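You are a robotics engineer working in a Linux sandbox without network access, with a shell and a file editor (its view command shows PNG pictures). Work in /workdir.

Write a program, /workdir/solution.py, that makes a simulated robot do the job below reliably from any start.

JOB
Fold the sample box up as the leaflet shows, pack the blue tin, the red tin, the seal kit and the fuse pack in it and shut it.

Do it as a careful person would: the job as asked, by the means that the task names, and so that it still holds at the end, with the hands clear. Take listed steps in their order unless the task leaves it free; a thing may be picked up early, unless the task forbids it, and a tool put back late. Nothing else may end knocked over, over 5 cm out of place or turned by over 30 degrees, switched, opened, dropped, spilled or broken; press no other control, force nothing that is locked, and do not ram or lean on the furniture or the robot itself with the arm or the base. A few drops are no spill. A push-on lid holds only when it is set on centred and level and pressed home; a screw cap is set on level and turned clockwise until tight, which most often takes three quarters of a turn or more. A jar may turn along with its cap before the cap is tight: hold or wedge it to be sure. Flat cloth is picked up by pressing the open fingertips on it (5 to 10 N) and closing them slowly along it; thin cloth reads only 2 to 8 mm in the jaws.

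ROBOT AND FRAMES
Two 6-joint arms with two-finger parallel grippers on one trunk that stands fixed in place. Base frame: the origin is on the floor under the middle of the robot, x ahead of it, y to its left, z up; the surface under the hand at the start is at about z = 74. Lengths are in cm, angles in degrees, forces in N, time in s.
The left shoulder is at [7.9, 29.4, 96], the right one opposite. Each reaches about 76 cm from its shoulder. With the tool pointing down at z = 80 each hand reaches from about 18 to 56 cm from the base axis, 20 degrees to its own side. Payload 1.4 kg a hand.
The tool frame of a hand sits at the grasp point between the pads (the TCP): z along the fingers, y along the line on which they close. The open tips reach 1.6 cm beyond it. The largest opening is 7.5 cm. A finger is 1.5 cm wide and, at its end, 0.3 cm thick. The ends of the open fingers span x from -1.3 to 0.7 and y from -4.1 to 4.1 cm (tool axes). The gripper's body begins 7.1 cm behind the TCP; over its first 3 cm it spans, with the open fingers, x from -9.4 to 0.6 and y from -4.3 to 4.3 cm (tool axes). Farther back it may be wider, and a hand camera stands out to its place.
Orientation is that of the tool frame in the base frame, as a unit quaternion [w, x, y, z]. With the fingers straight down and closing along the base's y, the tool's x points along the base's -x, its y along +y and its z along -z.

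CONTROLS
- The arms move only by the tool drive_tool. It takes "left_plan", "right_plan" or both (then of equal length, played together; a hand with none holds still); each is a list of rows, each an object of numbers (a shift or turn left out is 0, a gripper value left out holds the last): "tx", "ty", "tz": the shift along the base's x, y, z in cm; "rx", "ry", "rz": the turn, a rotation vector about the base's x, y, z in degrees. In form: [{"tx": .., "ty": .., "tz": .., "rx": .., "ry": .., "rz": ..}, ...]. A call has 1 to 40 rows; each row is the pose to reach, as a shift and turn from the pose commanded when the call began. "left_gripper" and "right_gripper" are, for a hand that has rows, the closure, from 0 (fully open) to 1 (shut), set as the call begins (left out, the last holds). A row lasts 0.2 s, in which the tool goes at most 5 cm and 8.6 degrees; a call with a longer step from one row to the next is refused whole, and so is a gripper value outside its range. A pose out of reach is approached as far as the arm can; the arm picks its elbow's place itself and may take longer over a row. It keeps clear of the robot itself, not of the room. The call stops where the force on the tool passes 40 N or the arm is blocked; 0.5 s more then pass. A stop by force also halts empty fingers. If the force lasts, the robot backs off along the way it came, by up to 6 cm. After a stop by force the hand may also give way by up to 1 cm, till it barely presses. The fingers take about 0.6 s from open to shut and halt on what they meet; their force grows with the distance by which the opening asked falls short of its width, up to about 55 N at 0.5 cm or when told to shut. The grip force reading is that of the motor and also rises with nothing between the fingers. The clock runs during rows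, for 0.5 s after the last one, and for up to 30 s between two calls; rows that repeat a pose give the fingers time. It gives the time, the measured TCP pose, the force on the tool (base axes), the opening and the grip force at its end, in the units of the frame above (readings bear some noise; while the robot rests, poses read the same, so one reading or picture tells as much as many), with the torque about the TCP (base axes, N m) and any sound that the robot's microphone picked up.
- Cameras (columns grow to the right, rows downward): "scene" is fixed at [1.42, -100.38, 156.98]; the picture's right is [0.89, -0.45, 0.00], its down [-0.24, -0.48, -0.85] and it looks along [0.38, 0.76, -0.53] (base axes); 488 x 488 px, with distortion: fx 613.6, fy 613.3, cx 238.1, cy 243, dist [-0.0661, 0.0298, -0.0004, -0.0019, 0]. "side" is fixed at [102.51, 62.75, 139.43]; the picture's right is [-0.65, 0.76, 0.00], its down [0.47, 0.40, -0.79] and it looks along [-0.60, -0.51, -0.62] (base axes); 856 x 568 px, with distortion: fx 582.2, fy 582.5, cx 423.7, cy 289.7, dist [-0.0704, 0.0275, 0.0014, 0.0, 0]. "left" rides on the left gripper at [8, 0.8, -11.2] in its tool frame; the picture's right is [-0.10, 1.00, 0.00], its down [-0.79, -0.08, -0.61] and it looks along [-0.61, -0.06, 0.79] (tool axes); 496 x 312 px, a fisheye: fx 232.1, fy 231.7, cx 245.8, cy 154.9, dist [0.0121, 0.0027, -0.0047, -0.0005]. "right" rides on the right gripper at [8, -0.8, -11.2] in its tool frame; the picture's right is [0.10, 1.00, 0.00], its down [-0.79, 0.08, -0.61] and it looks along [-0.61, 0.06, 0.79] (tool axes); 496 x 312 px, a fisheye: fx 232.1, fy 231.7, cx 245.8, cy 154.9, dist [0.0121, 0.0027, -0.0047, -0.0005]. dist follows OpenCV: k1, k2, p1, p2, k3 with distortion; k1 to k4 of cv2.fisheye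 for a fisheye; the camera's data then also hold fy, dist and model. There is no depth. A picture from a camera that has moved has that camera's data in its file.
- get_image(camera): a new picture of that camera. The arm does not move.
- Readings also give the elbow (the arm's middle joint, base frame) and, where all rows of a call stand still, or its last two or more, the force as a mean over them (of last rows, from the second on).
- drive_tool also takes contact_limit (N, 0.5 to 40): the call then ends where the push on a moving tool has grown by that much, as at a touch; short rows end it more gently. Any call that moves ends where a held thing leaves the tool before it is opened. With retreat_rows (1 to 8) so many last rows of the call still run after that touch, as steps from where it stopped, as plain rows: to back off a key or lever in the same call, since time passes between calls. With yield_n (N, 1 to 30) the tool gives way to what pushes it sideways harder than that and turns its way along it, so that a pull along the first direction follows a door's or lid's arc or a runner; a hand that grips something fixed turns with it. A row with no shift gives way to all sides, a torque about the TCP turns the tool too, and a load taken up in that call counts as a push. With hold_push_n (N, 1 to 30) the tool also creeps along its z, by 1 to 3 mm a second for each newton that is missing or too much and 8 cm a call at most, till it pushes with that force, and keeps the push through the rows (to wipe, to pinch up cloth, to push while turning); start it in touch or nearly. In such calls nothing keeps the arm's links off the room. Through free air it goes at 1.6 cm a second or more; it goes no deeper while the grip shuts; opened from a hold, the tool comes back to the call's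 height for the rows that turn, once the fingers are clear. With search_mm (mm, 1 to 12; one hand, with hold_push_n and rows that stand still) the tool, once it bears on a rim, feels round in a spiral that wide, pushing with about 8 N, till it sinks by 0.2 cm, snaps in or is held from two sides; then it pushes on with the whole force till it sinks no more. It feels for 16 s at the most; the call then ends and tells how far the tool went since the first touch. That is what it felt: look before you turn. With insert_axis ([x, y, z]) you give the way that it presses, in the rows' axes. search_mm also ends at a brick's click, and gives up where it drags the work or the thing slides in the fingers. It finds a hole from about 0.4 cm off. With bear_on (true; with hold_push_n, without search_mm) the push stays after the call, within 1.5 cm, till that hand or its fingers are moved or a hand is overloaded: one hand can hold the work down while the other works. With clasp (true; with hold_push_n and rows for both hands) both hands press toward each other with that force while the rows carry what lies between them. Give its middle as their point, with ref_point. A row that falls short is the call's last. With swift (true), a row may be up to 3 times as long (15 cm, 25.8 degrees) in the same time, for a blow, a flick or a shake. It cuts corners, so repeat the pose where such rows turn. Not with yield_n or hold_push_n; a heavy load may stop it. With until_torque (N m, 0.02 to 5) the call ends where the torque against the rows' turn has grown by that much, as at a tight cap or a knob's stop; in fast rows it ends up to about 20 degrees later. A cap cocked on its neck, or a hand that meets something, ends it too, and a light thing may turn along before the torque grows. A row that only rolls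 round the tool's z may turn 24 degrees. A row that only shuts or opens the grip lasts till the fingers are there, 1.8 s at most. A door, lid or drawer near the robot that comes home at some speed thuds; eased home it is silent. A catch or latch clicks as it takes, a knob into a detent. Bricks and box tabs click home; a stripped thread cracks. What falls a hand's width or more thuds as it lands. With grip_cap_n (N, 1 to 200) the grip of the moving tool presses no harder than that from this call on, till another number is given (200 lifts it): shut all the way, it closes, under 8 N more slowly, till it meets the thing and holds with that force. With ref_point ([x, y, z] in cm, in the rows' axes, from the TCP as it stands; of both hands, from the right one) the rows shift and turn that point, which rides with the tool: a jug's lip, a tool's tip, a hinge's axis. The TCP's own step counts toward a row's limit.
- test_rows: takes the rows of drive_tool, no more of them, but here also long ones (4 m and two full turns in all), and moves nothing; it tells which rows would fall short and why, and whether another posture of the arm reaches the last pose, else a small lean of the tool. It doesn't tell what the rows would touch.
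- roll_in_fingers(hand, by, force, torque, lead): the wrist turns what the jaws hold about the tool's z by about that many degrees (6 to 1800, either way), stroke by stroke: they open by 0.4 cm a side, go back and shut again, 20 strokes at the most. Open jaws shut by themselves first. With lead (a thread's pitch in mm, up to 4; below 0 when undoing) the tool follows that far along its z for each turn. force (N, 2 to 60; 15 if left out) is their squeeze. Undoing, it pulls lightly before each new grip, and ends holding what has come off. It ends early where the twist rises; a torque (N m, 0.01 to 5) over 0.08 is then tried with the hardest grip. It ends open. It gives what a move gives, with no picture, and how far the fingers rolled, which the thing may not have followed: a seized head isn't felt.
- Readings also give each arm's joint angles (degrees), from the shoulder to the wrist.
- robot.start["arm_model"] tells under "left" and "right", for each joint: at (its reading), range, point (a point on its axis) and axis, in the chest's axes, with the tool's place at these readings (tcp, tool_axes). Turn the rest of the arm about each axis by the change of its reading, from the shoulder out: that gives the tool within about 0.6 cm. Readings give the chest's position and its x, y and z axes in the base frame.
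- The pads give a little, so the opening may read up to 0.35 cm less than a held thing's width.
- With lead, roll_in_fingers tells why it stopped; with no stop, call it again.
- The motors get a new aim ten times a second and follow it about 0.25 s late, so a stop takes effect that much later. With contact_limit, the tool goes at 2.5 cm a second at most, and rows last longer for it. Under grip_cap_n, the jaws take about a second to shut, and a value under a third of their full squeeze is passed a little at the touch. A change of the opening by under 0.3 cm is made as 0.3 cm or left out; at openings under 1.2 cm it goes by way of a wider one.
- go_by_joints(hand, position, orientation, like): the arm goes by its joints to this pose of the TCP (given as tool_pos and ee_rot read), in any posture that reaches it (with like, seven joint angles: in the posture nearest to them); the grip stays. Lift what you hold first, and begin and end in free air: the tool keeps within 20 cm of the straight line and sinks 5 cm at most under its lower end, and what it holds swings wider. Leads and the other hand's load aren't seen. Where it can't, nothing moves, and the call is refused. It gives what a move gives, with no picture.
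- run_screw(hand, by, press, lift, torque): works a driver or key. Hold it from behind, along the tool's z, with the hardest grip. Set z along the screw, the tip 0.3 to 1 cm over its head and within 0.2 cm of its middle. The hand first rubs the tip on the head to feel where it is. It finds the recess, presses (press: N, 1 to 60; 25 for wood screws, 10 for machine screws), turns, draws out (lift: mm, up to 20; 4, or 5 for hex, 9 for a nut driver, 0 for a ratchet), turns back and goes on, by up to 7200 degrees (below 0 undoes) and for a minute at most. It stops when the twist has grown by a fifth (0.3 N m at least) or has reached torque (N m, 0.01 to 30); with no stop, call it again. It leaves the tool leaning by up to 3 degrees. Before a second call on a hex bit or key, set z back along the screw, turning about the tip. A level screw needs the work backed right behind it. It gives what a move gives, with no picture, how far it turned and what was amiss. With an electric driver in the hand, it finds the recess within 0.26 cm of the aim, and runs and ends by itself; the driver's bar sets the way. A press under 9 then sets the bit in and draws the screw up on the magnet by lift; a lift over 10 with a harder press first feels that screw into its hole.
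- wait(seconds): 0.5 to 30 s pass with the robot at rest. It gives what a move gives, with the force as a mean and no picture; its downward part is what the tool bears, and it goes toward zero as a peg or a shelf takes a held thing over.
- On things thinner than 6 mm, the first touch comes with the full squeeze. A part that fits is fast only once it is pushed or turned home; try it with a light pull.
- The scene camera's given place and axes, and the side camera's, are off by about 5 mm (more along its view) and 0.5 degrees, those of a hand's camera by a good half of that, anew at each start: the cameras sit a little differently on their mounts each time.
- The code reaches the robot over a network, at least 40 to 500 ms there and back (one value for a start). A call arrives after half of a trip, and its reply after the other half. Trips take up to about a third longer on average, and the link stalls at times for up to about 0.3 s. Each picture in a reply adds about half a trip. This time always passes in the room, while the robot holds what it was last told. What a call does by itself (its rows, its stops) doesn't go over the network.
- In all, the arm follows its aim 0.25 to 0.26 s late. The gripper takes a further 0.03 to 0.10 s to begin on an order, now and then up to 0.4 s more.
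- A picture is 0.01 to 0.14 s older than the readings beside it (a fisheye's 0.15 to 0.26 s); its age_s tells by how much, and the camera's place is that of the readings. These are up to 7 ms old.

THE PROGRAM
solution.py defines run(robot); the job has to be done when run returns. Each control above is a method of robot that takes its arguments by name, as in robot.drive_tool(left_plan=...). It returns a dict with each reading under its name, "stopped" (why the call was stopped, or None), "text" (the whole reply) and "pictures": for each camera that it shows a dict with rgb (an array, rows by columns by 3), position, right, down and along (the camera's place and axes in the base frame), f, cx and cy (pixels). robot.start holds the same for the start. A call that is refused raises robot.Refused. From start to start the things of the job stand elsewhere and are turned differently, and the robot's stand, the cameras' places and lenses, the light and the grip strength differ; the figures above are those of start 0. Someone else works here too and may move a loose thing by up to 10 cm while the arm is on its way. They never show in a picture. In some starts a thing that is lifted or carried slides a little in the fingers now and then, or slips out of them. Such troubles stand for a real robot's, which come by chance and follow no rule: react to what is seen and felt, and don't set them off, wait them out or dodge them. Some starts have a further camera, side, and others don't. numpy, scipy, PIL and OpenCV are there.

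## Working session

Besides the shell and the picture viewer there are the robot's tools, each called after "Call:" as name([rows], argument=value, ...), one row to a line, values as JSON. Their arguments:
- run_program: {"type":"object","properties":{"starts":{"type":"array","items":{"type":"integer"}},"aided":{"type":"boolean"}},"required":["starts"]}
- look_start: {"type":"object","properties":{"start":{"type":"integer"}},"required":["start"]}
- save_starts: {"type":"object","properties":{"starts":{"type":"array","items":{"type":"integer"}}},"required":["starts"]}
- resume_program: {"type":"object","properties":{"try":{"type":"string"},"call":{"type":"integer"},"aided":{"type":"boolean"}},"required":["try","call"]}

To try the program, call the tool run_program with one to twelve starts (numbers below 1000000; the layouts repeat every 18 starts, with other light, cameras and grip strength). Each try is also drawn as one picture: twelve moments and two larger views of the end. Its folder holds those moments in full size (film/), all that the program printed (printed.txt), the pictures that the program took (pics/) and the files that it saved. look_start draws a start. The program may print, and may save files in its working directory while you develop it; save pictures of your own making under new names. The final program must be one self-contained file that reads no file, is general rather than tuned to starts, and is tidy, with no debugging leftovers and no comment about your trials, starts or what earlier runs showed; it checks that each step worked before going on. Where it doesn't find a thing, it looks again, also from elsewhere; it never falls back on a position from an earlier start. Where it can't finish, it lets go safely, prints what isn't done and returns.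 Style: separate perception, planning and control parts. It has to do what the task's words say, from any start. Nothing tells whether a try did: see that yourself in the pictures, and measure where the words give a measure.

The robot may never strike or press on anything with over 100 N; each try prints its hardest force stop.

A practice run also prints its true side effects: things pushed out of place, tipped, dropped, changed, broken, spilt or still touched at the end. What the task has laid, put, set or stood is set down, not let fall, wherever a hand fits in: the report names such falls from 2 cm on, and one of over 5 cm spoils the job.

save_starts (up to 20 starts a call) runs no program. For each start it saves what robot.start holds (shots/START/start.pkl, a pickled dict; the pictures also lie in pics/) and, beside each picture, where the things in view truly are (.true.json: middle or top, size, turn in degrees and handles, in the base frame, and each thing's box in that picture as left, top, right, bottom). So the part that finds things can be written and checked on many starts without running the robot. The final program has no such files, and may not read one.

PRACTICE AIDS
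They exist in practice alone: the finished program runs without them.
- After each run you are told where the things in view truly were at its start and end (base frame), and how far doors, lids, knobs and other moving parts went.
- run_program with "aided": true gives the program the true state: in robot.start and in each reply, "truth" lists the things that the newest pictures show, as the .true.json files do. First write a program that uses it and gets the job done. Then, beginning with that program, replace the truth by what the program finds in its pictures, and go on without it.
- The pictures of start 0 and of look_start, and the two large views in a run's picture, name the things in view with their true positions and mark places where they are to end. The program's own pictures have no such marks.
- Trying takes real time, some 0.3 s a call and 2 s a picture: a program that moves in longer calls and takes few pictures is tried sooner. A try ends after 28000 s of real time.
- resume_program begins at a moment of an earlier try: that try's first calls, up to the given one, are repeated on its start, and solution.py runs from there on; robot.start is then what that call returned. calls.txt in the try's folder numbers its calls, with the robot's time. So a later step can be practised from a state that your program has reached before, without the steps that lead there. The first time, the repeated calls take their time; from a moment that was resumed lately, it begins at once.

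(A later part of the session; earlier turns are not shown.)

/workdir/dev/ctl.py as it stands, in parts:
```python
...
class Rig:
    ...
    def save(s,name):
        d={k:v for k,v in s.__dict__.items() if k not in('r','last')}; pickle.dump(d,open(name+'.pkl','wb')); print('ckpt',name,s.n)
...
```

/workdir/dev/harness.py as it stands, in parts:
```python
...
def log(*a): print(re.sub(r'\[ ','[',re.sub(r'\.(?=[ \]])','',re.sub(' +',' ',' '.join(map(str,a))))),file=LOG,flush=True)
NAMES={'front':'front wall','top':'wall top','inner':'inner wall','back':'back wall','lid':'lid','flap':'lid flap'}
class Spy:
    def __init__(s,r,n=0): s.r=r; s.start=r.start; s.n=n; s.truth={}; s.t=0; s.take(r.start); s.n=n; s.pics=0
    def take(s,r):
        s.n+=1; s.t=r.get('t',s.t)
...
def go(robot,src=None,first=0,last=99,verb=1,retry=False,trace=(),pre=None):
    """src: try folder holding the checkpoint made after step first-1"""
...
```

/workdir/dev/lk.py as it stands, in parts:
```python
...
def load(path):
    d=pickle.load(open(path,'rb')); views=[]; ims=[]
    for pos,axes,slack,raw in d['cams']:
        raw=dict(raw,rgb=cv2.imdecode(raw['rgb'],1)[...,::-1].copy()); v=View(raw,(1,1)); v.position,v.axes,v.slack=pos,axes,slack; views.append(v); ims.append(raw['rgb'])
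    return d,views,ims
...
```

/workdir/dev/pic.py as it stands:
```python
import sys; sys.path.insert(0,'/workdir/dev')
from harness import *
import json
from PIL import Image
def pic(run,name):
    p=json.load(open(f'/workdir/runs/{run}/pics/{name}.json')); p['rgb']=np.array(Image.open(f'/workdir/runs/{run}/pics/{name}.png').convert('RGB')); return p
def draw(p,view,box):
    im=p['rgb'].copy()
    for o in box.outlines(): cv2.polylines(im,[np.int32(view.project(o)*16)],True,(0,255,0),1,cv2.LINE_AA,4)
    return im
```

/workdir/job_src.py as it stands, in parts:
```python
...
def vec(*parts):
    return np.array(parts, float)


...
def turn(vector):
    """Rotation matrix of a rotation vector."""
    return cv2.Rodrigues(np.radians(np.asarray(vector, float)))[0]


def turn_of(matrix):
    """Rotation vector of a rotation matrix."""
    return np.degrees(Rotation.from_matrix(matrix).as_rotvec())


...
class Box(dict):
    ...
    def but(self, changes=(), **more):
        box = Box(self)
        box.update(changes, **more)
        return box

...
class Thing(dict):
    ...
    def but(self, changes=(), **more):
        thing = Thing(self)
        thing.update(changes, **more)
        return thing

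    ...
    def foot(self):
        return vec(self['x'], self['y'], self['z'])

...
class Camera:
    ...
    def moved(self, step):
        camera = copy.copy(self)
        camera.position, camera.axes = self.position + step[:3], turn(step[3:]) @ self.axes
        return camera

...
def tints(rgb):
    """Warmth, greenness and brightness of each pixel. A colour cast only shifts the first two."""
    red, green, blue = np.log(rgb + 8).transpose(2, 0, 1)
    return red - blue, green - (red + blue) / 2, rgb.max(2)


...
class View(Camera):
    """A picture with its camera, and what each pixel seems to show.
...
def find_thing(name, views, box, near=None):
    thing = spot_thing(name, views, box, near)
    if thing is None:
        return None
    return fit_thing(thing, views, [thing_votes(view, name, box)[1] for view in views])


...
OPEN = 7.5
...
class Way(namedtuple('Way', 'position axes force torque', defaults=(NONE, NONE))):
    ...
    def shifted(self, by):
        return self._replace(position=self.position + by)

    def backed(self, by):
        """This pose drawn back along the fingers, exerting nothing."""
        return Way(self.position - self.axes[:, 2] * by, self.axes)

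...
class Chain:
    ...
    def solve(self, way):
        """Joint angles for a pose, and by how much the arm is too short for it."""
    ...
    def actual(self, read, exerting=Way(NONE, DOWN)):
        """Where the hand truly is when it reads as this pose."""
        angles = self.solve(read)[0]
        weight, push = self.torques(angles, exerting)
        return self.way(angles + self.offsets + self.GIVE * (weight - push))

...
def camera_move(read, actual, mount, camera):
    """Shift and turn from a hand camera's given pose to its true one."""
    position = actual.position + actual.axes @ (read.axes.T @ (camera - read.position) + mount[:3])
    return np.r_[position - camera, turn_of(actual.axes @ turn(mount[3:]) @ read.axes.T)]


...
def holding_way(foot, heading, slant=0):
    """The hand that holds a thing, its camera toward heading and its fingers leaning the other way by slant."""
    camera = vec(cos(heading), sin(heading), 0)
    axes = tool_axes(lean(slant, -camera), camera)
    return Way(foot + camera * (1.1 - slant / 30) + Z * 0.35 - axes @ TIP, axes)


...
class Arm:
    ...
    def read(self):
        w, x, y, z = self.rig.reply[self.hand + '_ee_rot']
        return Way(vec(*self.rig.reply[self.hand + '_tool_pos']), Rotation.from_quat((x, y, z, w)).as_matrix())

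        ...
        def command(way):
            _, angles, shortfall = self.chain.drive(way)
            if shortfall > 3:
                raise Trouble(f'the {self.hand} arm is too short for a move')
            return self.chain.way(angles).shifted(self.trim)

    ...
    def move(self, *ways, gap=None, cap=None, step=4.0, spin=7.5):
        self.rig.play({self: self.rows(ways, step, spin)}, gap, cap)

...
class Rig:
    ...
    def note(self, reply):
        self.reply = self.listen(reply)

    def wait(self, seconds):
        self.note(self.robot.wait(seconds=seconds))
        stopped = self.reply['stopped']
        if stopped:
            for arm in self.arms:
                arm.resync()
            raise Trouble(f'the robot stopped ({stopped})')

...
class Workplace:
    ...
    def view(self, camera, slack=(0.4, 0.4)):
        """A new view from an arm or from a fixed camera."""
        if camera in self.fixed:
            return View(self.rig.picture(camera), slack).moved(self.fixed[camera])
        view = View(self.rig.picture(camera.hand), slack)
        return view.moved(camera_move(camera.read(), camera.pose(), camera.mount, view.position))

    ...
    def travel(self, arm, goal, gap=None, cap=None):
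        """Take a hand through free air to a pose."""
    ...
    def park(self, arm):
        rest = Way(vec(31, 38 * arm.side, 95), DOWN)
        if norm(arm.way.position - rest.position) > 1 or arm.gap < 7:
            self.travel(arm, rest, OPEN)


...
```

```bash
cd /workdir; ls runs/143_start52/pics | grep png | tr '\n' ' '; cat > /tmp/t.py <<'E'
import sys; sys.path.insert(0,'/workdir/dev')
from pic import *
place,n,truth=pickle.load(open(f'/workdir/runs/141_start52/ck16.pkl','rb'))
th=place.things['seal kit']; arm=place.arms[1]
print(arm.chain.rest)
def est(run,n):
    p=pic(run,n); p['table']=place.rig.tints['left']; v=View(p,(1,1))
    ca=np.array([[-0.10,1,0],[-.79,-.08,-.61],[-.61,-.06,.79]]).T; ca=turn(turn_of(ca))
    axes=v.axes@ca.T; axes=turn(turn_of(axes)); read=Way(v.position-axes@vec(8,.8,-11.2),axes)
    v2=v.moved(camera_move(read,arm.chain.actual(read),arm.mount,v.position))
    a=find_thing('seal kit',[v],place.box); b=find_thing('seal kit',[v2],place.box)
    print(n,read.position,arm.chain.solve(read)[0],'raw',a and a.foot[:2],'cal',b and b.foot[:2])
for f in sorted(os.listdir('runs/143_start52/pics')):
    if f.endswith('left.png'): est('143_start52',f[:-4])
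for n in ['609','613','616','619','621','629','632']: est('141_start52',n+'_left')
E
python3 /tmp/t.py
```

```text
623_left.png 624_left.png 625_left.png 626_left.png 627_left.png 635_left.png 636_scene.png 637_side.png [46.9 23.  83.2 73.3 90.1 46.7]
623_left [61.7 32.3 84.5] [ -2.8  68.   29.3  65.7 100.   46.8] raw [75.1 38.6] cal [69.6 38.7]
624_left [61.8 32.3 84.1] [ -2.8  68.7  29.1  65.5 100.1  46.8] raw [74.9 38.3] cal [69.4 38.4]
625_left [61.3 32.3 83.4] [ -2.7  68.9  30.   65.6 100.   46.8] raw [74.3 38.3] cal [69.1 38.3]
626_left [60.9 32.3 82.8] [ -2.8  68.9  31.1  65.5 100.   46.8] raw [73.4 38.1] cal [68.4 38.1]
627_left [60.2 32.2 80.9] [ -2.7  70.8  31.4  65.8 100.1  46.8] raw [69.8 36.4] cal [65.3 36.7]
635_left [60.2 32.3 81.4] [ -2.8  69.7  32.5  65.3 100.   46.8] raw [66.  34.6] cal [61.6 34.6]
609_left [60.  32.2 81. ] [ -2.8  70.   32.7  65.6 100.1  46.8] raw [71.7 37.6] cal [67.1 37.7]
613_left [66.2 32.9 81.1] [  4.5  64.4  52.1  31.7 128.4  48.8] raw [64.6 36.5] cal [59.7 33.8]
616_left [60.7 31.4 83.1] [ -1.6  66.7  34.9  64.1 101.3  50.7] raw [66.  35.1] cal [61.2 34.7]
619_left [61.7 31.3 82.9] [  1.9  56.9  56.7  43.8 112.6  50.7] raw [61.7 33.3] cal [57.5 33. ]
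621_left [58.8 31.  83.2] [ -1.3  57.6  52.2  55.2 100.9  48.3] raw [64.6 34.6] cal [59.9 34.4]
629_left [60.6 32.3 82.9] [ -2.7  66.1  36.4  62.6 100.2  46.8] raw [67.5 35.4] cal [62.8 35.4]
632_left [63.1 31.9 82.7] [  1.2  63.4  44.4  50.6 112.9  51.6] raw [61.2 33. ] cal [57.5 32.9]
```

```bash
cd /workdir; cat > solution.py <<'E'
import numpy as np, time
np.set_printoptions(precision=1,suppress=True)
def run(robot):
    def show(r): print(r['t'],r['left_tool_pos'][2],r['left_joint angles'][1],r['left_joint angles'][3],r['left_ft_force'][0],end=' | ')
    for s in (.5,.57,.63,.7,.77,.85,.92,.5,.57,.63,.7,.77,.85,.92): show(robot.wait(seconds=s))
    print()
    for i in range(12):
        time.sleep(.03*i); p=robot.get_image(camera='left')['pictures']['left']; print(round(p['position'][2],1),end=' ')
E
```

```text
(no output)
```

Call:
resume_program(try="141_start52", call=568, aided=false)

```text
start 52: the program ran to its end; ended at 860 s after 26 calls; force stops 1, the hardest at 40 N; side effects: none; picture: runs/144_start52/film.png
truly, at the start (base frame, cm): sample box middle [41.0, -14.6, 74.1], turned 1.0 degrees; blue tin middle [43.6, -42.5, 74.9], turned 35.0 degrees; sample box inside top [41.0, -14.4, 74.3], turned 1.0 degrees; red tin middle [46.3, -52.4, 74.9], turned -19.0 degrees; seal kit middle [61.9, 33.5, 74.9], turned -126.0 degrees; fuse pack middle [29.4, 23.5, 74.9], turned 168.0 degrees; sample box left lid wing middle [29.6, 8.4, 74.1], turned to 0.0 degrees (shut 90.0, open 0.0); sample box wall top middle [41.1, -29.0, 74.1], turned to -0.0 degrees (shut 90.0, open 0.0); sample box front wall middle [41.1, -26.2, 74.1], turned to -0.0 degrees (shut 90.0, open 0.0); sample box inner wall middle [41.1, -31.7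, 74.1], turned to 0.0 degrees (shut 90.0, open 0.0); sample box left back ear middle [28.7, -3.1, 74.1], turned to 0.0 degrees (shut 90.0, open 0.0); sample box left front ear middle [29.0, -26.4, 74.1], turned to -0.0 degrees (shut 90.0, open 0.0); sample box lid middle [40.7, 8.2, 74.1], turned to 0.0 degrees (shut 90.0, open 0.0); sample box back wall middle [40.8, -2.9, 74.1], turned to -0.0 degrees (shut 90.0, open 0.0); sample box left side middle [28.8, -14.7, 74.1], turned to 0.0 degrees (shut 90.0, open 0.0); sample box right front ear middle [53.2, -26.2, 74.1], turned to -0.0 degrees (shut 90.0, open 0.0)
truly, at the end (base frame, cm): sample box middle [39.5, -5.0, 74.1], turned 3.0 degrees; blue tin middle [43.8, -8.5, 75.2], turned -95.0 degrees; sample box inside top [39.5, -4.8, 74.3], turned 3.0 degrees; red tin middle [35.5, -8.9, 75.2], turned -151.0 degrees; seal kit middle [61.9, 33.5, 74.9], turned -126.0 degrees; fuse pack middle [30.2, 41.1, 74.9], turned -148.0 degrees; sample box right lid wing middle [47.8, 14.5, 83.9], turned to 90.9 degrees (shut 90.0, open 0.0); sample box lid flap middle [38.3, 21.5, 89.8], turned to 54.9 degrees (shut 90.0, open 0.0); sample box lid middle [38.6, 15.0, 82.3], turned to 8.3 degrees (shut 90.0, open 0.0); delivery notes carton middle [85.5, 41.0, 76.5], turned -86.0 degrees; sample box wall top middle [39.9, -13.8, 79.1], turned to 80.5 degrees (shut 90.0, open 0.0); sample box right back ear middle [46.0, 4.5, 76.7], turned to 83.2 degrees (shut 90.0, open 0.0); sample box front wall middle [39.9, -14.1, 76.6], turned to 89.5 degrees (shut 90.0, open 0.0); sample box back wall middle [39.0, 6.3, 75.4], turned to 31.5 degrees (shut 90.0, open 0.0); sample box left lid wing middle [29.3, 13.6, 83.9], turned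 to 86.4 degrees (shut 90.0, open 0.0); sample box left side middle [29.8, -5.4, 76.6], turned to 88.8 degrees (shut 90.0, open 0.0)
truly, parts that move: sample box left lid wing turns from 90 (shut) to 0 (open) degrees: 0 at the start, 0 to 86.4 on the way, 86.4 at the end; sample box wall top turns from 90 (shut) to 0 (open) degrees: -0 at the start, -0 to 80.5 on the way, 80.5 at the end; sample box front wall turns from 90 (shut) to 0 (open) degrees: -0 at the start, -0 to 89.5 on the way, 89.5 at the end; sample box inner wall turns from 90 (shut) to 0 (open) degrees: 0 at the start, 0 to 0 on the way, 0 at the end; sample box left back ear turns from 90 (shut) to 0 (open) degrees: 0 at the start, 0 to 0 on the way, 0 at the end; sample box left front ear turns from 90 (shut) to 0 (open) degrees: -0 at the start, -0 to -0 on the way, -0 at the end; sample box lid turns from 90 (shut) to 0 (open) degrees: 0 at the start, 0 to 8.3 on the way, 8.3 at the end; sample box back wall turns from 90 (shut) to 0 (open) degrees: -0 at the start, -0 to 31.5 on the way, 31.5 at the end
838.7 81.26 70.8 30.8 13.4 | 839.9 80.15 71.5 31.8 5.1 | 841.1 80.17 71.5 31.8 5.5 | 842.4 80.2 71.4 31.7 5.5 | 843.8 80.21 71.4 31.7 5.8 | 845.3 81.13 70.5 31.5 14.2 | 846.8 81.46 70.2 31.5 4.1 | 847.9 81.46 70.2 31.5 4.1 | 849.1 81.47 70.2 31.5 3.5 | 850.3 81.47 70.2 31.5 4.4 | 851.6 81.48 70.2 31.5 4.4 | 853.0 81.48 70.2 31.5 3.5 | 854.4 81.49 70.2 31.5 4.0 | 856.0 81.5 70.1 31.5 3.8 | 
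90.0 90.0 90.0 90.0 90.0 90.0 90.0 90.0 90.0 90.0 90.0 90.0
```

```bash
cd /workdir; cat > /tmp/t2.py <<'E'
import sys; sys.path.insert(0,'/workdir/dev')
from pic import *
ims=[pic('143_start52',f'{n}_left')['rgb'][40:260,90:400] for n in (623,624,625,626,627,635)]
Image.fromarray(np.vstack([np.hstack(ims[:3]),np.hstack(ims[3:])])).save('/tmp/w/a.png')
E
python3 /tmp/t2.py; grep -v "^838\|^90" runs/144_start52/printed.txt | head -3; head -c 300 runs/144_start52/calls.txt | tail -3; tail -28 runs/144_start52/calls.txt | head -8
```

```text
14 20.5 s drive_tool
15 20.7 s get_image
16 21.0 s 567 835.0 s drive_tool
568 837.5 s drive_tool
569 838.7 s wait
570 839.9 s wait
571 841.1 s wait
572 842.4 s wait
573 843.8 s wait
574 845.3 s wait
```

View /tmp/w/a.png

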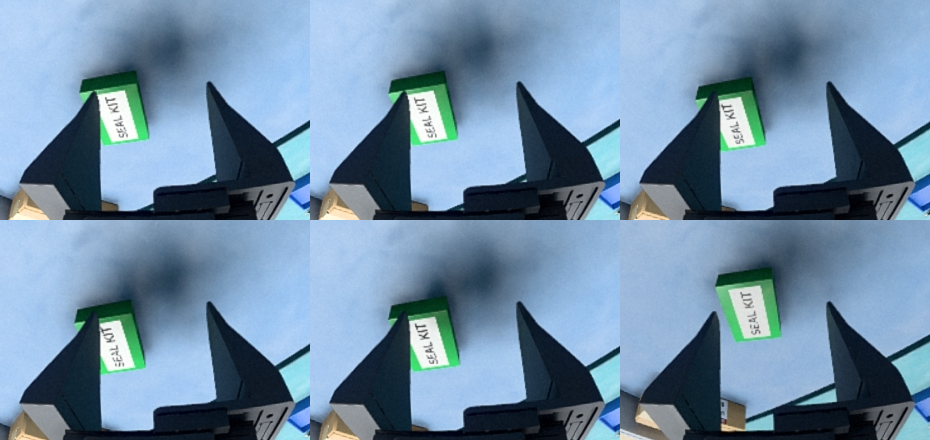

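```bash
cd /workdir; cat > solution.py <<'E'
import numpy as np, time
def run(robot):
    for s in (0,.07,.13,.04,.19,.1,.02,.16,.23,.06,.11,0,.15,.08,.2,.03,.12,.18):
        time.sleep(s); p=robot.get_image(camera='left')['pictures']['left']
        rgb=p['rgb'].astype(int); g=np.argwhere((rgb[...,1]>rgb[...,0]+50)&(rgb[...,1]>rgb[...,2]+50)); g=g[(g[:,1]>140)&(g[:,1]<300)]
        print(round(p['position'][2],1),np.percentile(g[:,0],3),round(p['age_s'],2),end=' | ')
E
```

```text
(no output)
```

Call:
resume_program(try="141_start52", call=568, aided=false)

```text
start 52: the program ran to its end; ended at 843 s after 18 calls; force stops 0; side effects: none; picture: runs/145_start52/film.png
truly, at the start (base frame, cm): sample box middle [41.0, -14.6, 74.1], turned 1.0 degrees; blue tin middle [43.6, -42.5, 74.9], turned 35.0 degrees; sample box inside top [41.0, -14.4, 74.3], turned 1.0 degrees; red tin middle [46.3, -52.4, 74.9], turned -19.0 degrees; seal kit middle [61.9, 33.5, 74.9], turned -126.0 degrees; fuse pack middle [29.4, 23.5, 74.9], turned 168.0 degrees; sample box left lid wing middle [29.6, 8.4, 74.1], turned to 0.0 degrees (shut 90.0, open 0.0); sample box wall top middle [41.1, -29.0, 74.1], turned to -0.0 degrees (shut 90.0, open 0.0); sample box front wall middle [41.1, -26.2, 74.1], turned to -0.0 degrees (shut 90.0, open 0.0); sample box inner wall middle [41.1, -31.7, 74.1], turned to 0.0 degrees (shut 90.0, open 0.0); sample box left back ear middle [28.7, -3.1, 74.1], turned to 0.0 degrees (shut 90.0, open 0.0); sample box left front ear middle [29.0, -26.4, 74.1], turned to -0.0 degrees (shut 90.0, open 0.0); sample box lid middle [40.7, 8.2, 74.1], turned to 0.0 degrees (shut 90.0, open 0.0); sample box back wall middle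 [40.8, -2.9, 74.1], turned to -0.0 degrees (shut 90.0, open 0.0); sample box left side middle [28.8, -14.7, 74.1], turned to 0.0 degrees (shut 90.0, open 0.0); sample box right front ear middle [53.2, -26.2, 74.1], turned to -0.0 degrees (shut 90.0, open 0.0)
truly, at the end (base frame, cm): sample box middle [39.5, -5.0, 74.1], turned 3.0 degrees; blue tin middle [43.8, -8.5, 75.2], turned -95.0 degrees; sample box inside top [39.5, -4.8, 74.3], turned 3.0 degrees; red tin middle [35.5, -8.9, 75.2], turned -151.0 degrees; seal kit middle [61.9, 33.5, 74.9], turned -126.0 degrees; fuse pack middle [30.2, 41.1, 74.9], turned -148.0 degrees; sample box right lid wing middle [47.8, 14.5, 83.9], turned to 90.9 degrees (shut 90.0, open 0.0); sample box lid flap middle [38.3, 21.5, 89.8], turned to 54.9 degrees (shut 90.0, open 0.0); sample box lid middle [38.6, 15.0, 82.3], turned to 8.3 degrees (shut 90.0, open 0.0); delivery notes carton middle [85.5, 41.0, 76.5], turned -86.0 degrees; sample box wall top middle [39.9, -13.8, 79.1], turned to 80.5 degrees (shut 90.0, open 0.0); sample box right back ear middle [46.0, 4.5, 76.7], turned to 83.2 degrees (shut 90.0, open 0.0); sample box front wall middle [39.9, -14.1, 76.6], turned to 89.5 degrees (shut 90.0, open 0.0); sample box back wall middle [39.0, 6.3, 75.4], turned to 31.5 degrees (shut 90.0, open 0.0); sample box left lid wing middle [29.3, 13.6, 83.9], turned to 86.4 degrees (shut 90.0, open 0.0); sample box left side middle [29.8, -5.4, 76.6], turned to 88.8 degrees (shut 90.0, open 0.0)
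truly, parts that move: sample box left lid wing turns from 90 (shut) to 0 (open) degrees: 0 at the start, 0 to 86.4 on the way, 86.4 at the end; sample box wall top turns from 90 (shut) to 0 (open) degrees: -0 at the start, -0 to 80.5 on the way, 80.5 at the end; sample box front wall turns from 90 (shut) to 0 (open) degrees: -0 at the start, -0 to 89.5 on the way, 89.5 at the end; sample box inner wall turns from 90 (shut) to 0 (open) degrees: 0 at the start, 0 to 0 on the way, 0 at the end; sample box left back ear turns from 90 (shut) to 0 (open) degrees: 0 at the start, 0 to 83.3 on the way, 83.3 at the end; sample box left front ear turns from 90 (shut) to 0 (open) degrees: -0 at the start, -0 to -0 on the way, -0 at the end; sample box lid turns from 90 (shut) to 0 (open) degrees: 0 at the start, 0 to 8.3 on the way, 8.3 at the end; sample box back wall turns from 90 (shut) to 0 (open) degrees: -0 at the start, -0 to 31.5 on the way, 31.5 at the end
92.4 127.0 0.2 | 91.7 129.0 0.23 | 91.0 137.0 0.21 | 89.0 126.0 0.2 | 88.7 127.0 0.23 | 88.9 127.0 0.2 | 88.9 126.0 0.2 | 88.9 122.0 0.21 | 88.9 120.0 0.21 | 88.9 127.0 0.22 | 88.9 125.0 0.21 | 89.0 123.0 0.21 | 89.0 125.0 0.21 | 89.0 123.0 0.2 | 89.0 126.0 0.21 | 89.0 124.0 0.21 | 89.0 124.0 0.21 | 89.0 120.0 0.21 |
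```

```bash
cd /workdir; ls runs/143_start52/film runs/145_start52/film | tr '\n' ' '; python3 - <<'E'
from PIL import Image
a=Image.open('/workdir/runs/143_start52/pics/636_scene.png').convert('RGB'); b=Image.open('/workdir/runs/143_start52/pics/637_side.png').convert('RGB')
print(a.size,b.size); h=440
a=a.resize((a.width*h//a.height,h)); b=b.resize((b.width*h//b.height,h)); c=Image.new('RGB',(a.width+b.width,h)); c.paste(a,(0,0)); c.paste(b,(a.width,0)); c.save('/tmp/w/a.png')
E
```

```text
runs/143_start52/film: 00_835s.png 01_835s.png 02_835s.png 03_851s.png 04_851s.png 05_851s.png 06_851s.png 07_851s.png 08_851s.png 09_852s.png 10_852s.png 11_852s.png  runs/145_start52/film: 00_835s.png 01_835s.png 02_835s.png 03_835s.png 04_835s.png 05_835s.png 06_843s.png 07_843s.png 08_843s.png 09_843s.png 10_843s.png 11_843s.png (488, 488) (856, 568)
```

View /tmp/w/a.png

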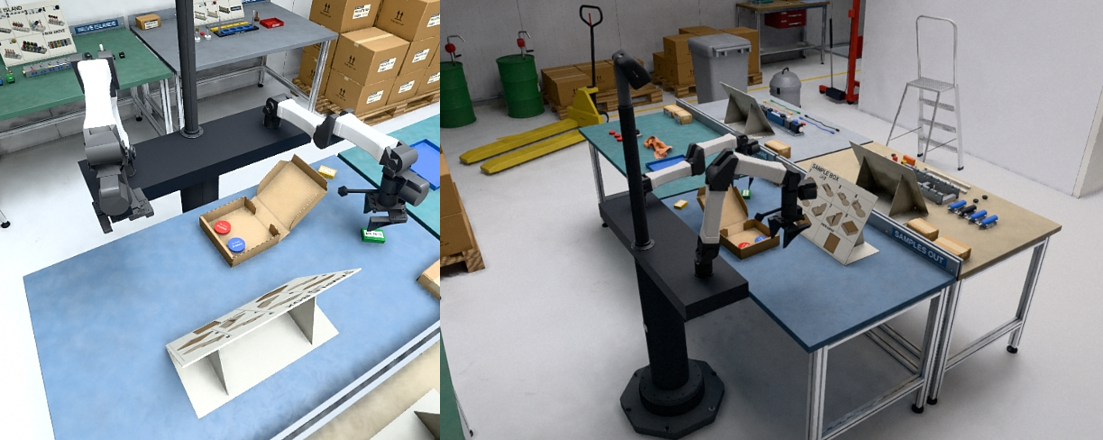

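```bash
cd /workdir; cat > solution.py <<'E'
import sys; sys.path.insert(0,'/workdir/dev')
from harness import go
PRE='''
arm=place.arms[1]; th=place.things['seal kit'].but(x=61.4,y=34.5)
def probe(tag,n=3,arm=arm,place=place):
    for i in range(n):
        x=find_thing('seal kit',[place.view(arm)],place.box)
        log(tag,round(SPY.t,1),arm.read().position-arm.command.position,vec(*place.rig.reply['left_joint angles'])[[1,3,4]],place.rig.reply['left_ft_force'][0],x and x.foot[:2]); place.rig.note(SPY.wait(seconds=.5))
for slant,slow in ((28,0),(40,0),(14,1),(14,0)):
    goal=holding_way(th.foot,234,slant).backed(6)
    if slow: place.travel(arm,goal.shifted(vec(-6,0,2)),OPEN); arm.move(goal,step=.7)
    else: place.travel(arm,goal,OPEN)
    probe(f's{slant} {slow}')
    place.park(arm)
'''
def run(robot):
    go(robot,'141_start52',16,15,pre=PRE)
E
```

```text
(no output)
```

Call:
resume_program(try="141_start52", call=565, aided=false)

```text
start 52: the program crashed; ended at 894 s after 42 calls; force stops 3, the hardest at 40 N; side effects: none; picture: runs/146_start52/film.png
truly, at the start (base frame, cm): sample box middle [41.0, -14.6, 74.1], turned 1.0 degrees; blue tin middle [43.6, -42.5, 74.9], turned 35.0 degrees; sample box inside top [41.0, -14.4, 74.3], turned 1.0 degrees; red tin middle [46.3, -52.4, 74.9], turned -19.0 degrees; seal kit middle [61.9, 33.5, 74.9], turned -126.0 degrees; fuse pack middle [29.4, 23.5, 74.9], turned 168.0 degrees; sample box left lid wing middle [29.6, 8.4, 74.1], turned to 0.0 degrees (shut 90.0, open 0.0); sample box wall top middle [41.1, -29.0, 74.1], turned to -0.0 degrees (shut 90.0, open 0.0); sample box front wall middle [41.1, -26.2, 74.1], turned to -0.0 degrees (shut 90.0, open 0.0); sample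 box inner wall middle [41.1, -31.7, 74.1], turned to 0.0 degrees (shut 90.0, open 0.0); sample box left back ear middle [28.7, -3.1, 74.1], turned to 0.0 degrees (shut 90.0, open 0.0); sample box left front ear middle [29.0, -26.4, 74.1], turned to -0.0 degrees (shut 90.0, open 0.0); sample box lid middle [40.7, 8.2, 74.1], turned to 0.0 degrees (shut 90.0, open 0.0); sample box back wall middle [40.8, -2.9, 74.1], turned to -0.0 degrees (shut 90.0, open 0.0); sample box left side middle [28.8, -14.7, 74.1], turned to 0.0 degrees (shut 90.0, open 0.0); sample box right front ear middle [53.2, -26.2, 74.1], turned to -0.0 degrees (shut 90.0, open 0.0)
truly, at the end (base frame, cm): sample box middle [39.5, -5.0, 74.1], turned 3.0 degrees; blue tin middle [43.8, -8.5, 75.2], turned -95.0 degrees; sample box inside top [39.5, -4.8, 74.3], turned 3.0 degrees; red tin middle [35.5, -8.9, 75.2], turned -151.0 degrees; seal kit middle [62.5, 33.7, 74.9], turned -123.0 degrees; fuse pack middle [30.2, 41.1, 74.9], turned -148.0 degrees; sample box right lid wing middle [47.8, 14.5, 83.9], turned to 90.9 degrees (shut 90.0, open 0.0); sample box lid flap middle [38.3, 21.5, 89.8], turned to 54.9 degrees (shut 90.0, open 0.0); sample box lid middle [38.6, 15.0, 82.3], turned to 8.3 degrees (shut 90.0, open 0.0); delivery notes carton middle [85.5, 41.0, 76.5], turned -86.0 degrees; sample box wall top middle [39.9, -13.8, 79.1], turned to 80.5 degrees (shut 90.0, open 0.0); sample box left front ear middle [33.1, -14.1, 76.7], turned to 89.6 degrees (shut 90.0, open 0.0); sample box right back ear middle [46.0, 4.5, 76.7], turned to 83.2 degrees (shut 90.0, open 0.0); sample box front wall middle [39.9, -14.1, 76.6], turned to 89.5 degrees (shut 90.0, open 0.0); sample box inner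 wall middle [39.9, -13.4, 76.8], turned to 98.6 degrees (shut 90.0, open 0.0); sample box back wall middle [39.0, 6.3, 75.4], turned to 31.5 degrees (shut 90.0, open 0.0)
truly, parts that move: sample box left lid wing turns from 90 (shut) to 0 (open) degrees: 0 at the start, 0 to 150.3 on the way, 86.4 at the end; sample box wall top turns from 90 (shut) to 0 (open) degrees: -0 at the start, -0.1 to 98.3 on the way, 80.5 at the end; sample box front wall turns from 90 (shut) to 0 (open) degrees: -0 at the start, -2.5 to 90.6 on the way, 89.5 at the end; sample box inner wall turns from 90 (shut) to 0 (open) degrees: 0 at the start, 0 to 109.8 on the way, 98.6 at the end; sample box left back ear turns from 90 (shut) to 0 (open) degrees: 0 at the start, -32.4 to 160.7 on the way, 83.3 at the end; sample box left front ear turns from 90 (shut) to 0 (open) degrees: -0 at the start, -32.4 to 160.7 on the way, 89.6 at the end; sample box lid turns from 90 (shut) to 0 (open) degrees: 0 at the start, -1.3 to 26 on the way, 8.3 at the end; sample box back wall turns from 90 (shut) to 0 (open) degrees: -0 at the start, -1.8 to 90.5 on the way, 31.5 at the end
Traceback (most recent call last):
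  File "solution.py", line 17, in run
    go(robot,'141_start52',16,15,pre=PRE)
    ~~^^^^^^^^^^^^^^^^^^^^^^^^^^^^^^^^^^^
  File "/workdir/dev/harness.py", line 116, in go
    if pre: exec(pre,globals(),{'place':place})
            ~~~~^^^^^^^^^^^^^^^^^^^^^^^^^^^^^^^
  File "<string>", line 10, in <module>
  File "job_src.py", line 1292, in travel
    self.rig.play({arm: rows}, gap, cap)
    ~~~~~~~~~~~~~^^^^^^^^^^^^^^^^^^^^^^^
  File "/workdir/dev/harness.py", line 87, in g
    try: return f(s,*a,**k)
                ~^^^^^^^^^^
  File "job_src.py", line 1218, in play
    raise Trouble(f'a move was cut short ({stopped or "out of reach"})')
job.Trouble: a move was cut short (stopped in row 10 (left hand): the force on the tool passed its limit at 40 N (the readings are from after the stop); the commanded pose is now the measured one)
```

```bash
cd /workdir; cat runs/146_start52/log.txt | cut -c1-150
```

```text
s28 0 836.2 [-0.1 0.1 0.3] [56.1 57.6 43.5] -7.4 [59.7 34 ]
s28 0 837.7 [-0.1 0.1 0.3] [56.1 57.6 43.5] -3.4 [59.7 34 ]
s28 0 839.3 [-0.1 0.1 0.3] [56.1 57.6 43.5] -3.3 [59.7 34 ]
s40 0 852.9 [-0 0.2 0.3] [49.8 75 26 ] -3.7 [59.6 34 ]
s40 0 854.3 [-0 0.2 0.3] [49.8 75 26 ] -3.3 [59.5 33.9]
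s40 0 855.8 [-0 0.2 0.3] [49.8 75 26 ] -3.8 [59.5 33.9]
s14 1 870.6 [-0.6 0 -1.5] [74.8 22.3 69.9] -28.3 [70.2 39.1]
 TEXT 594 873.1 ['stopped (left hand): the force on the tool passed its limit at 40 N (the readings are from after the stop); the commanded pose is no
s14 1 873.1 [-2.6 -0 -3.7] [71.6 33.5 65.8] 14.8 [62.7 35.3]
s14 1 874.5 [-2.7 -0.1 -4.7] [72.5 33.9 65.1] 14.5 [61 34.4]
 anchor 602 left 0.9s [-0.1 -0 -0 ] 
 TEXT 605 892.2 ['stopped in row 10 (left hand): the force on the tool passed its limit at 40 N (the readings are from after the stop); the commanded 
 anchor 606 right 1.1s [-0 -0 0] stopped (left hand): the force on the tool passed its limit at 40 N (the readings are from after the stop); the comma
 anchor 607 left 0.9s [-0.1 -0.1 -0.2] 
```

```bash
cd /workdir; ls; wc -l src/*; cat src/1_model.py
```

```text
dev
job_src.py
log.txt
pics
runs
shots
solution.py
src
start0
view
  239 src/1_model.py
  419 src/2_perception.py
  409 src/3_planning.py
  246 src/4_control.py
  825 src/5_steps.py
 2138 total
"""Fold the sample box as its leaflet shows, pack the four things in it and shut it.

Parts: geometry and models, perception, planning, control, and the steps of the job.
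Lengths are in cm, angles in degrees, forces in N and torques in N m.
"""
import copy
import re
from collections import namedtuple

import cv2
import numpy as np
from scipy.optimize import least_squares
from scipy.sparse.csgraph import dijkstra
from scipy.spatial import cKDTree
from scipy.spatial.transform import Rotation


class Trouble(Exception):
    """A step cannot be finished."""


# =============================================================================
# Geometry
# =============================================================================

TABLE = 74.0
X, Y, Z = np.eye(3)
NONE = np.zeros(3)


def vec(*parts):
    return np.array(parts, float)


def norm(a):
    return np.linalg.norm(a, axis=-1)


def unit(a):
    return np.asarray(a, float) / (norm(a)[..., None] + 1e-12)


def sin(degrees):
    return np.sin(np.radians(degrees))


def cos(degrees):
    return np.cos(np.radians(degrees))


def atan(y, x):
    return np.degrees(np.arctan2(y, x))


def wrap(degrees):
    return (degrees + 180) % 360 - 180


def turn(vector):
    """Rotation matrix of a rotation vector."""
    return cv2.Rodrigues(np.radians(np.asarray(vector, float)))[0]


def turn_of(matrix):
    """Rotation vector of a rotation matrix."""
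    return np.degrees(Rotation.from_matrix(matrix).as_rotvec())


def lean(degrees, toward):
    """The direction that points down, leaning toward a level direction."""
    return unit(toward) * sin(degrees) - Z * cos(degrees)


def along_outline(outline, step):
    """Points along a closed outline, at most step apart, with the outline's direction at each."""
    points, directions = [], []
    for a, b in zip(outline, np.roll(outline, -1, 0)):
        count = int(np.ceil(norm(b - a) / step))
        points += [a + (b - a) * i / count for i in range(count)]
        directions += [unit(b - a)] * count
    return np.array(points), np.array(directions)


# =============================================================================
# Models of the box and of the things that go in it
# =============================================================================
# Box axes: the origin lies on the table under the middle of the base, U points away from
# the robot and V toward the lid. The blank is symmetric, so one whose lid lies to the right
# is the mirror image of one whose lid lies to the left.

U, V = X, Y
CARD = 0.3
HALF_WIDTH, HALF_DEPTH, WALL = 9.65, 9.15, 4.92
EAR_CREASE, WING_CREASE, LID = 8.82, 9.2, 17.29
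FRONT_RIDGE = -8.85
SIDES = {'far': 1, 'near': -1}
ENDS = {'front': -1, 'back': 1}

Panel = namedtuple('Panel', 'parent crease outward outline')


def _panels():
    def panel(parent, crease, outward, outline):
        return Panel(parent, vec(*crease, CARD / 2), outward, np.array([(u, v, CARD / 2) for u, v in outline]))

    def middle(parent, outward, v, half):
        return panel(parent, (0, v), outward, half + [(-u, w) for u, w in half[::-1]])

    panels = {
        'base': middle(None, V, 0, [(9.65, -9.15), (9.65, 9.15)]),
        'front': middle('base', -V, -9.15, [(9.65, -14.07), (9.65, -9.15)]),
        'top': middle('front', -V, -14.07, [(9.4, -14.74), (9.4, -14.07)]),
        'inner': middle('top', -V, -14.74, [(3.6, -19.55), (3.65, -19.85), (6.9, -19.85), (6.95, -19.55),
                                            (9.05, -19.55), (9.35, -14.74)]),
        'back': middle('base', V, 9.15, [(9.65, 9.15), (9.65, 14.07)]),
        'lid': middle('back', V, 14.07, [(9.2, 14.07), (9.2, 31.36)]),
        'flap': middle('lid', V, 31.36, [(8.65, 31.36), (7.55, 35.35)])}
    for side, sign in SIDES.items():
        for name, parent, (u0, v0), outward, outline in (
                ('side', 'base', (9.65, 0), U * sign, [(9.65, -8.82), (14.58, -8.82), (14.58, 8.82), (9.65, 8.82)]),
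                ('front ear', side + ' side', (0, -8.82), -V,
                 [(9.95, -14.9), (13.3, -14.9), (14.4, -12.9), (14.4, -8.82), (9.95, -8.82)]),
                ('back ear', side + ' side', (0, 8.82), V,
                 [(9.95, 8.82), (14.4, 8.82), (14.4, 12.5), (13.4, 14.45), (9.95, 14.45)]),
                ('wing', 'lid', (9.2, 0), U * sign,
                 [(9.2, 14.6), (10.4, 15.25), (11.8, 16.7), (13.3, 19.05), (13.3, 29.0), (9.2, 30.6)])):
            panels[f'{side} {name}'] = panel(parent, (u0 * sign, v0), outward, [(u * sign, v) for u, v in outline])
    return panels


PANELS = _panels()
CREASES = list(PANELS)[1:]


def _surface(outline):
    grid = np.mgrid[-14:15:2, -19:36:2].reshape(2, -1).T
    inside = [(u, v, CARD / 2) for u, v in grid.tolist() if cv2.pointPolygonTest(np.float32(outline[:, :2]), (u, v), False) > 0]
    return np.vstack([along_outline(outline, 1.5)[0], np.reshape(inside, (-1, 3))])


class Box(dict):
    """Place of the box (x, y, yaw), its tilt about the foot of the front or the back wall, and the angle of each crease."""

    RIMS = [along_outline(panel.outline, 2.5)[0] for panel in PANELS.values()]
    SURFACES = [_surface(panel.outline) for panel in PANELS.values()]

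    @classmethod
    def flat(cls, x, y, yaw):
        return cls(dict.fromkeys(CREASES, 0.0), x=x, y=y, yaw=wrap(yaw), tilt=0.0)

    def but(self, changes=(), **more):
        box = Box(self)
        box.update(changes, **more)
        return box

    @property
    def mirror(self):
        return 1 if abs(wrap(self['yaw'])) < 90 else -1

    def placed(self, x, y, yaw):
        """This box at a place that is given for a lid lying to the left."""
        yaw = yaw if self.mirror > 0 else 180 - yaw
        return self.but(x=x, y=y * self.mirror, yaw=self['yaw'] + wrap(yaw - self['yaw']))

    def frame(self):
        """Axes and origin of the box in the base frame."""
        level = turn(Z * self['yaw']) * [self.mirror, 1, 1]
        axes = level @ turn(U * self['tilt'])
        return axes, vec(self['x'], self['y'], TABLE) + (level - axes) @ V * -np.sign(self['tilt']) * (HALF_DEPTH + CARD / 2)

    def world(self, point):
        axes, origin = self.frame()
        return origin + np.asarray(point) @ axes.T

    def local(self, point):
        axes, origin = self.frame()
        return (point - origin) @ axes

    def panel_frames(self):
        """For each panel, the turn and the shift that take it from the flat blank to where it is."""
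        frames = {'base': self.frame()}
        for name in CREASES:
            panel = PANELS[name]
            axes, origin = frames[panel.parent]
            out, c, s = panel.outward, cos(self[name]), sin(self[name])
            fold = np.eye(3) + (c - 1) * (np.outer(out, out) + np.outer(Z, Z)) + s * (np.outer(Z, out) - np.outer(out, Z))
            frames[name] = axes @ fold, origin + axes @ (panel.crease - fold @ panel.crease)
        return list(frames.values())

    def outlines(self):
        return [rim @ axes.T + origin for rim, (axes, origin) in zip(self.RIMS, self.panel_frames())]

    def surface(self):
        return np.vstack([points @ axes.T + origin for points, (axes, origin) in zip(self.SURFACES, self.panel_frames())])

    def distance(self, other):
        """How far the base or the lid would have to move to lie as in the other box."""
        return max(norm(self.world(V * v) - other.world(V * v)) for v in (-12, 22))


Kind = namedtuple('Kind', 'length width round')
THING_HEIGHT = 1.8
THINGS = {'blue tin': Kind(5.5, 5.5, True), 'red tin': Kind(5.5, 5.5, True),
          'seal kit': Kind(7.0, 4.6, False), 'fuse pack': Kind(6.2, 4.0, False)}


class Thing(dict):
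    """Place of a tin or a pack: name, x, y, yaw of its length, and z of its foot."""

    def but(self, changes=(), **more):
        thing = Thing(self)
        thing.update(changes, **more)
        return thing

    @property
    def kind(self):
        return THINGS[self['name']]

    @property
    def foot(self):
        return vec(self['x'], self['y'], self['z'])

    @property
    def in_tray(self):
        return self['z'] > TABLE

    @property
    def radius(self):
        return (self.kind.length if self.kind.round else np.hypot(self.kind.length, self.kind.width)) / 2

    def corners(self):
        if self.kind.round:
            ring = [(cos(a), sin(a), 0) for a in range(0, 360, 20)]
        else:
            ring = [(1, 1, 0), (1, -1, 0), (-1, -1, 0), (-1, 1, 0)]
        ring = np.array(ring) * vec(self.kind.length / 2, self.kind.width / 2, 0) @ turn(Z * self['yaw']).T
        return np.vstack([ring, ring + Z * THING_HEIGHT]) + self.foot
```

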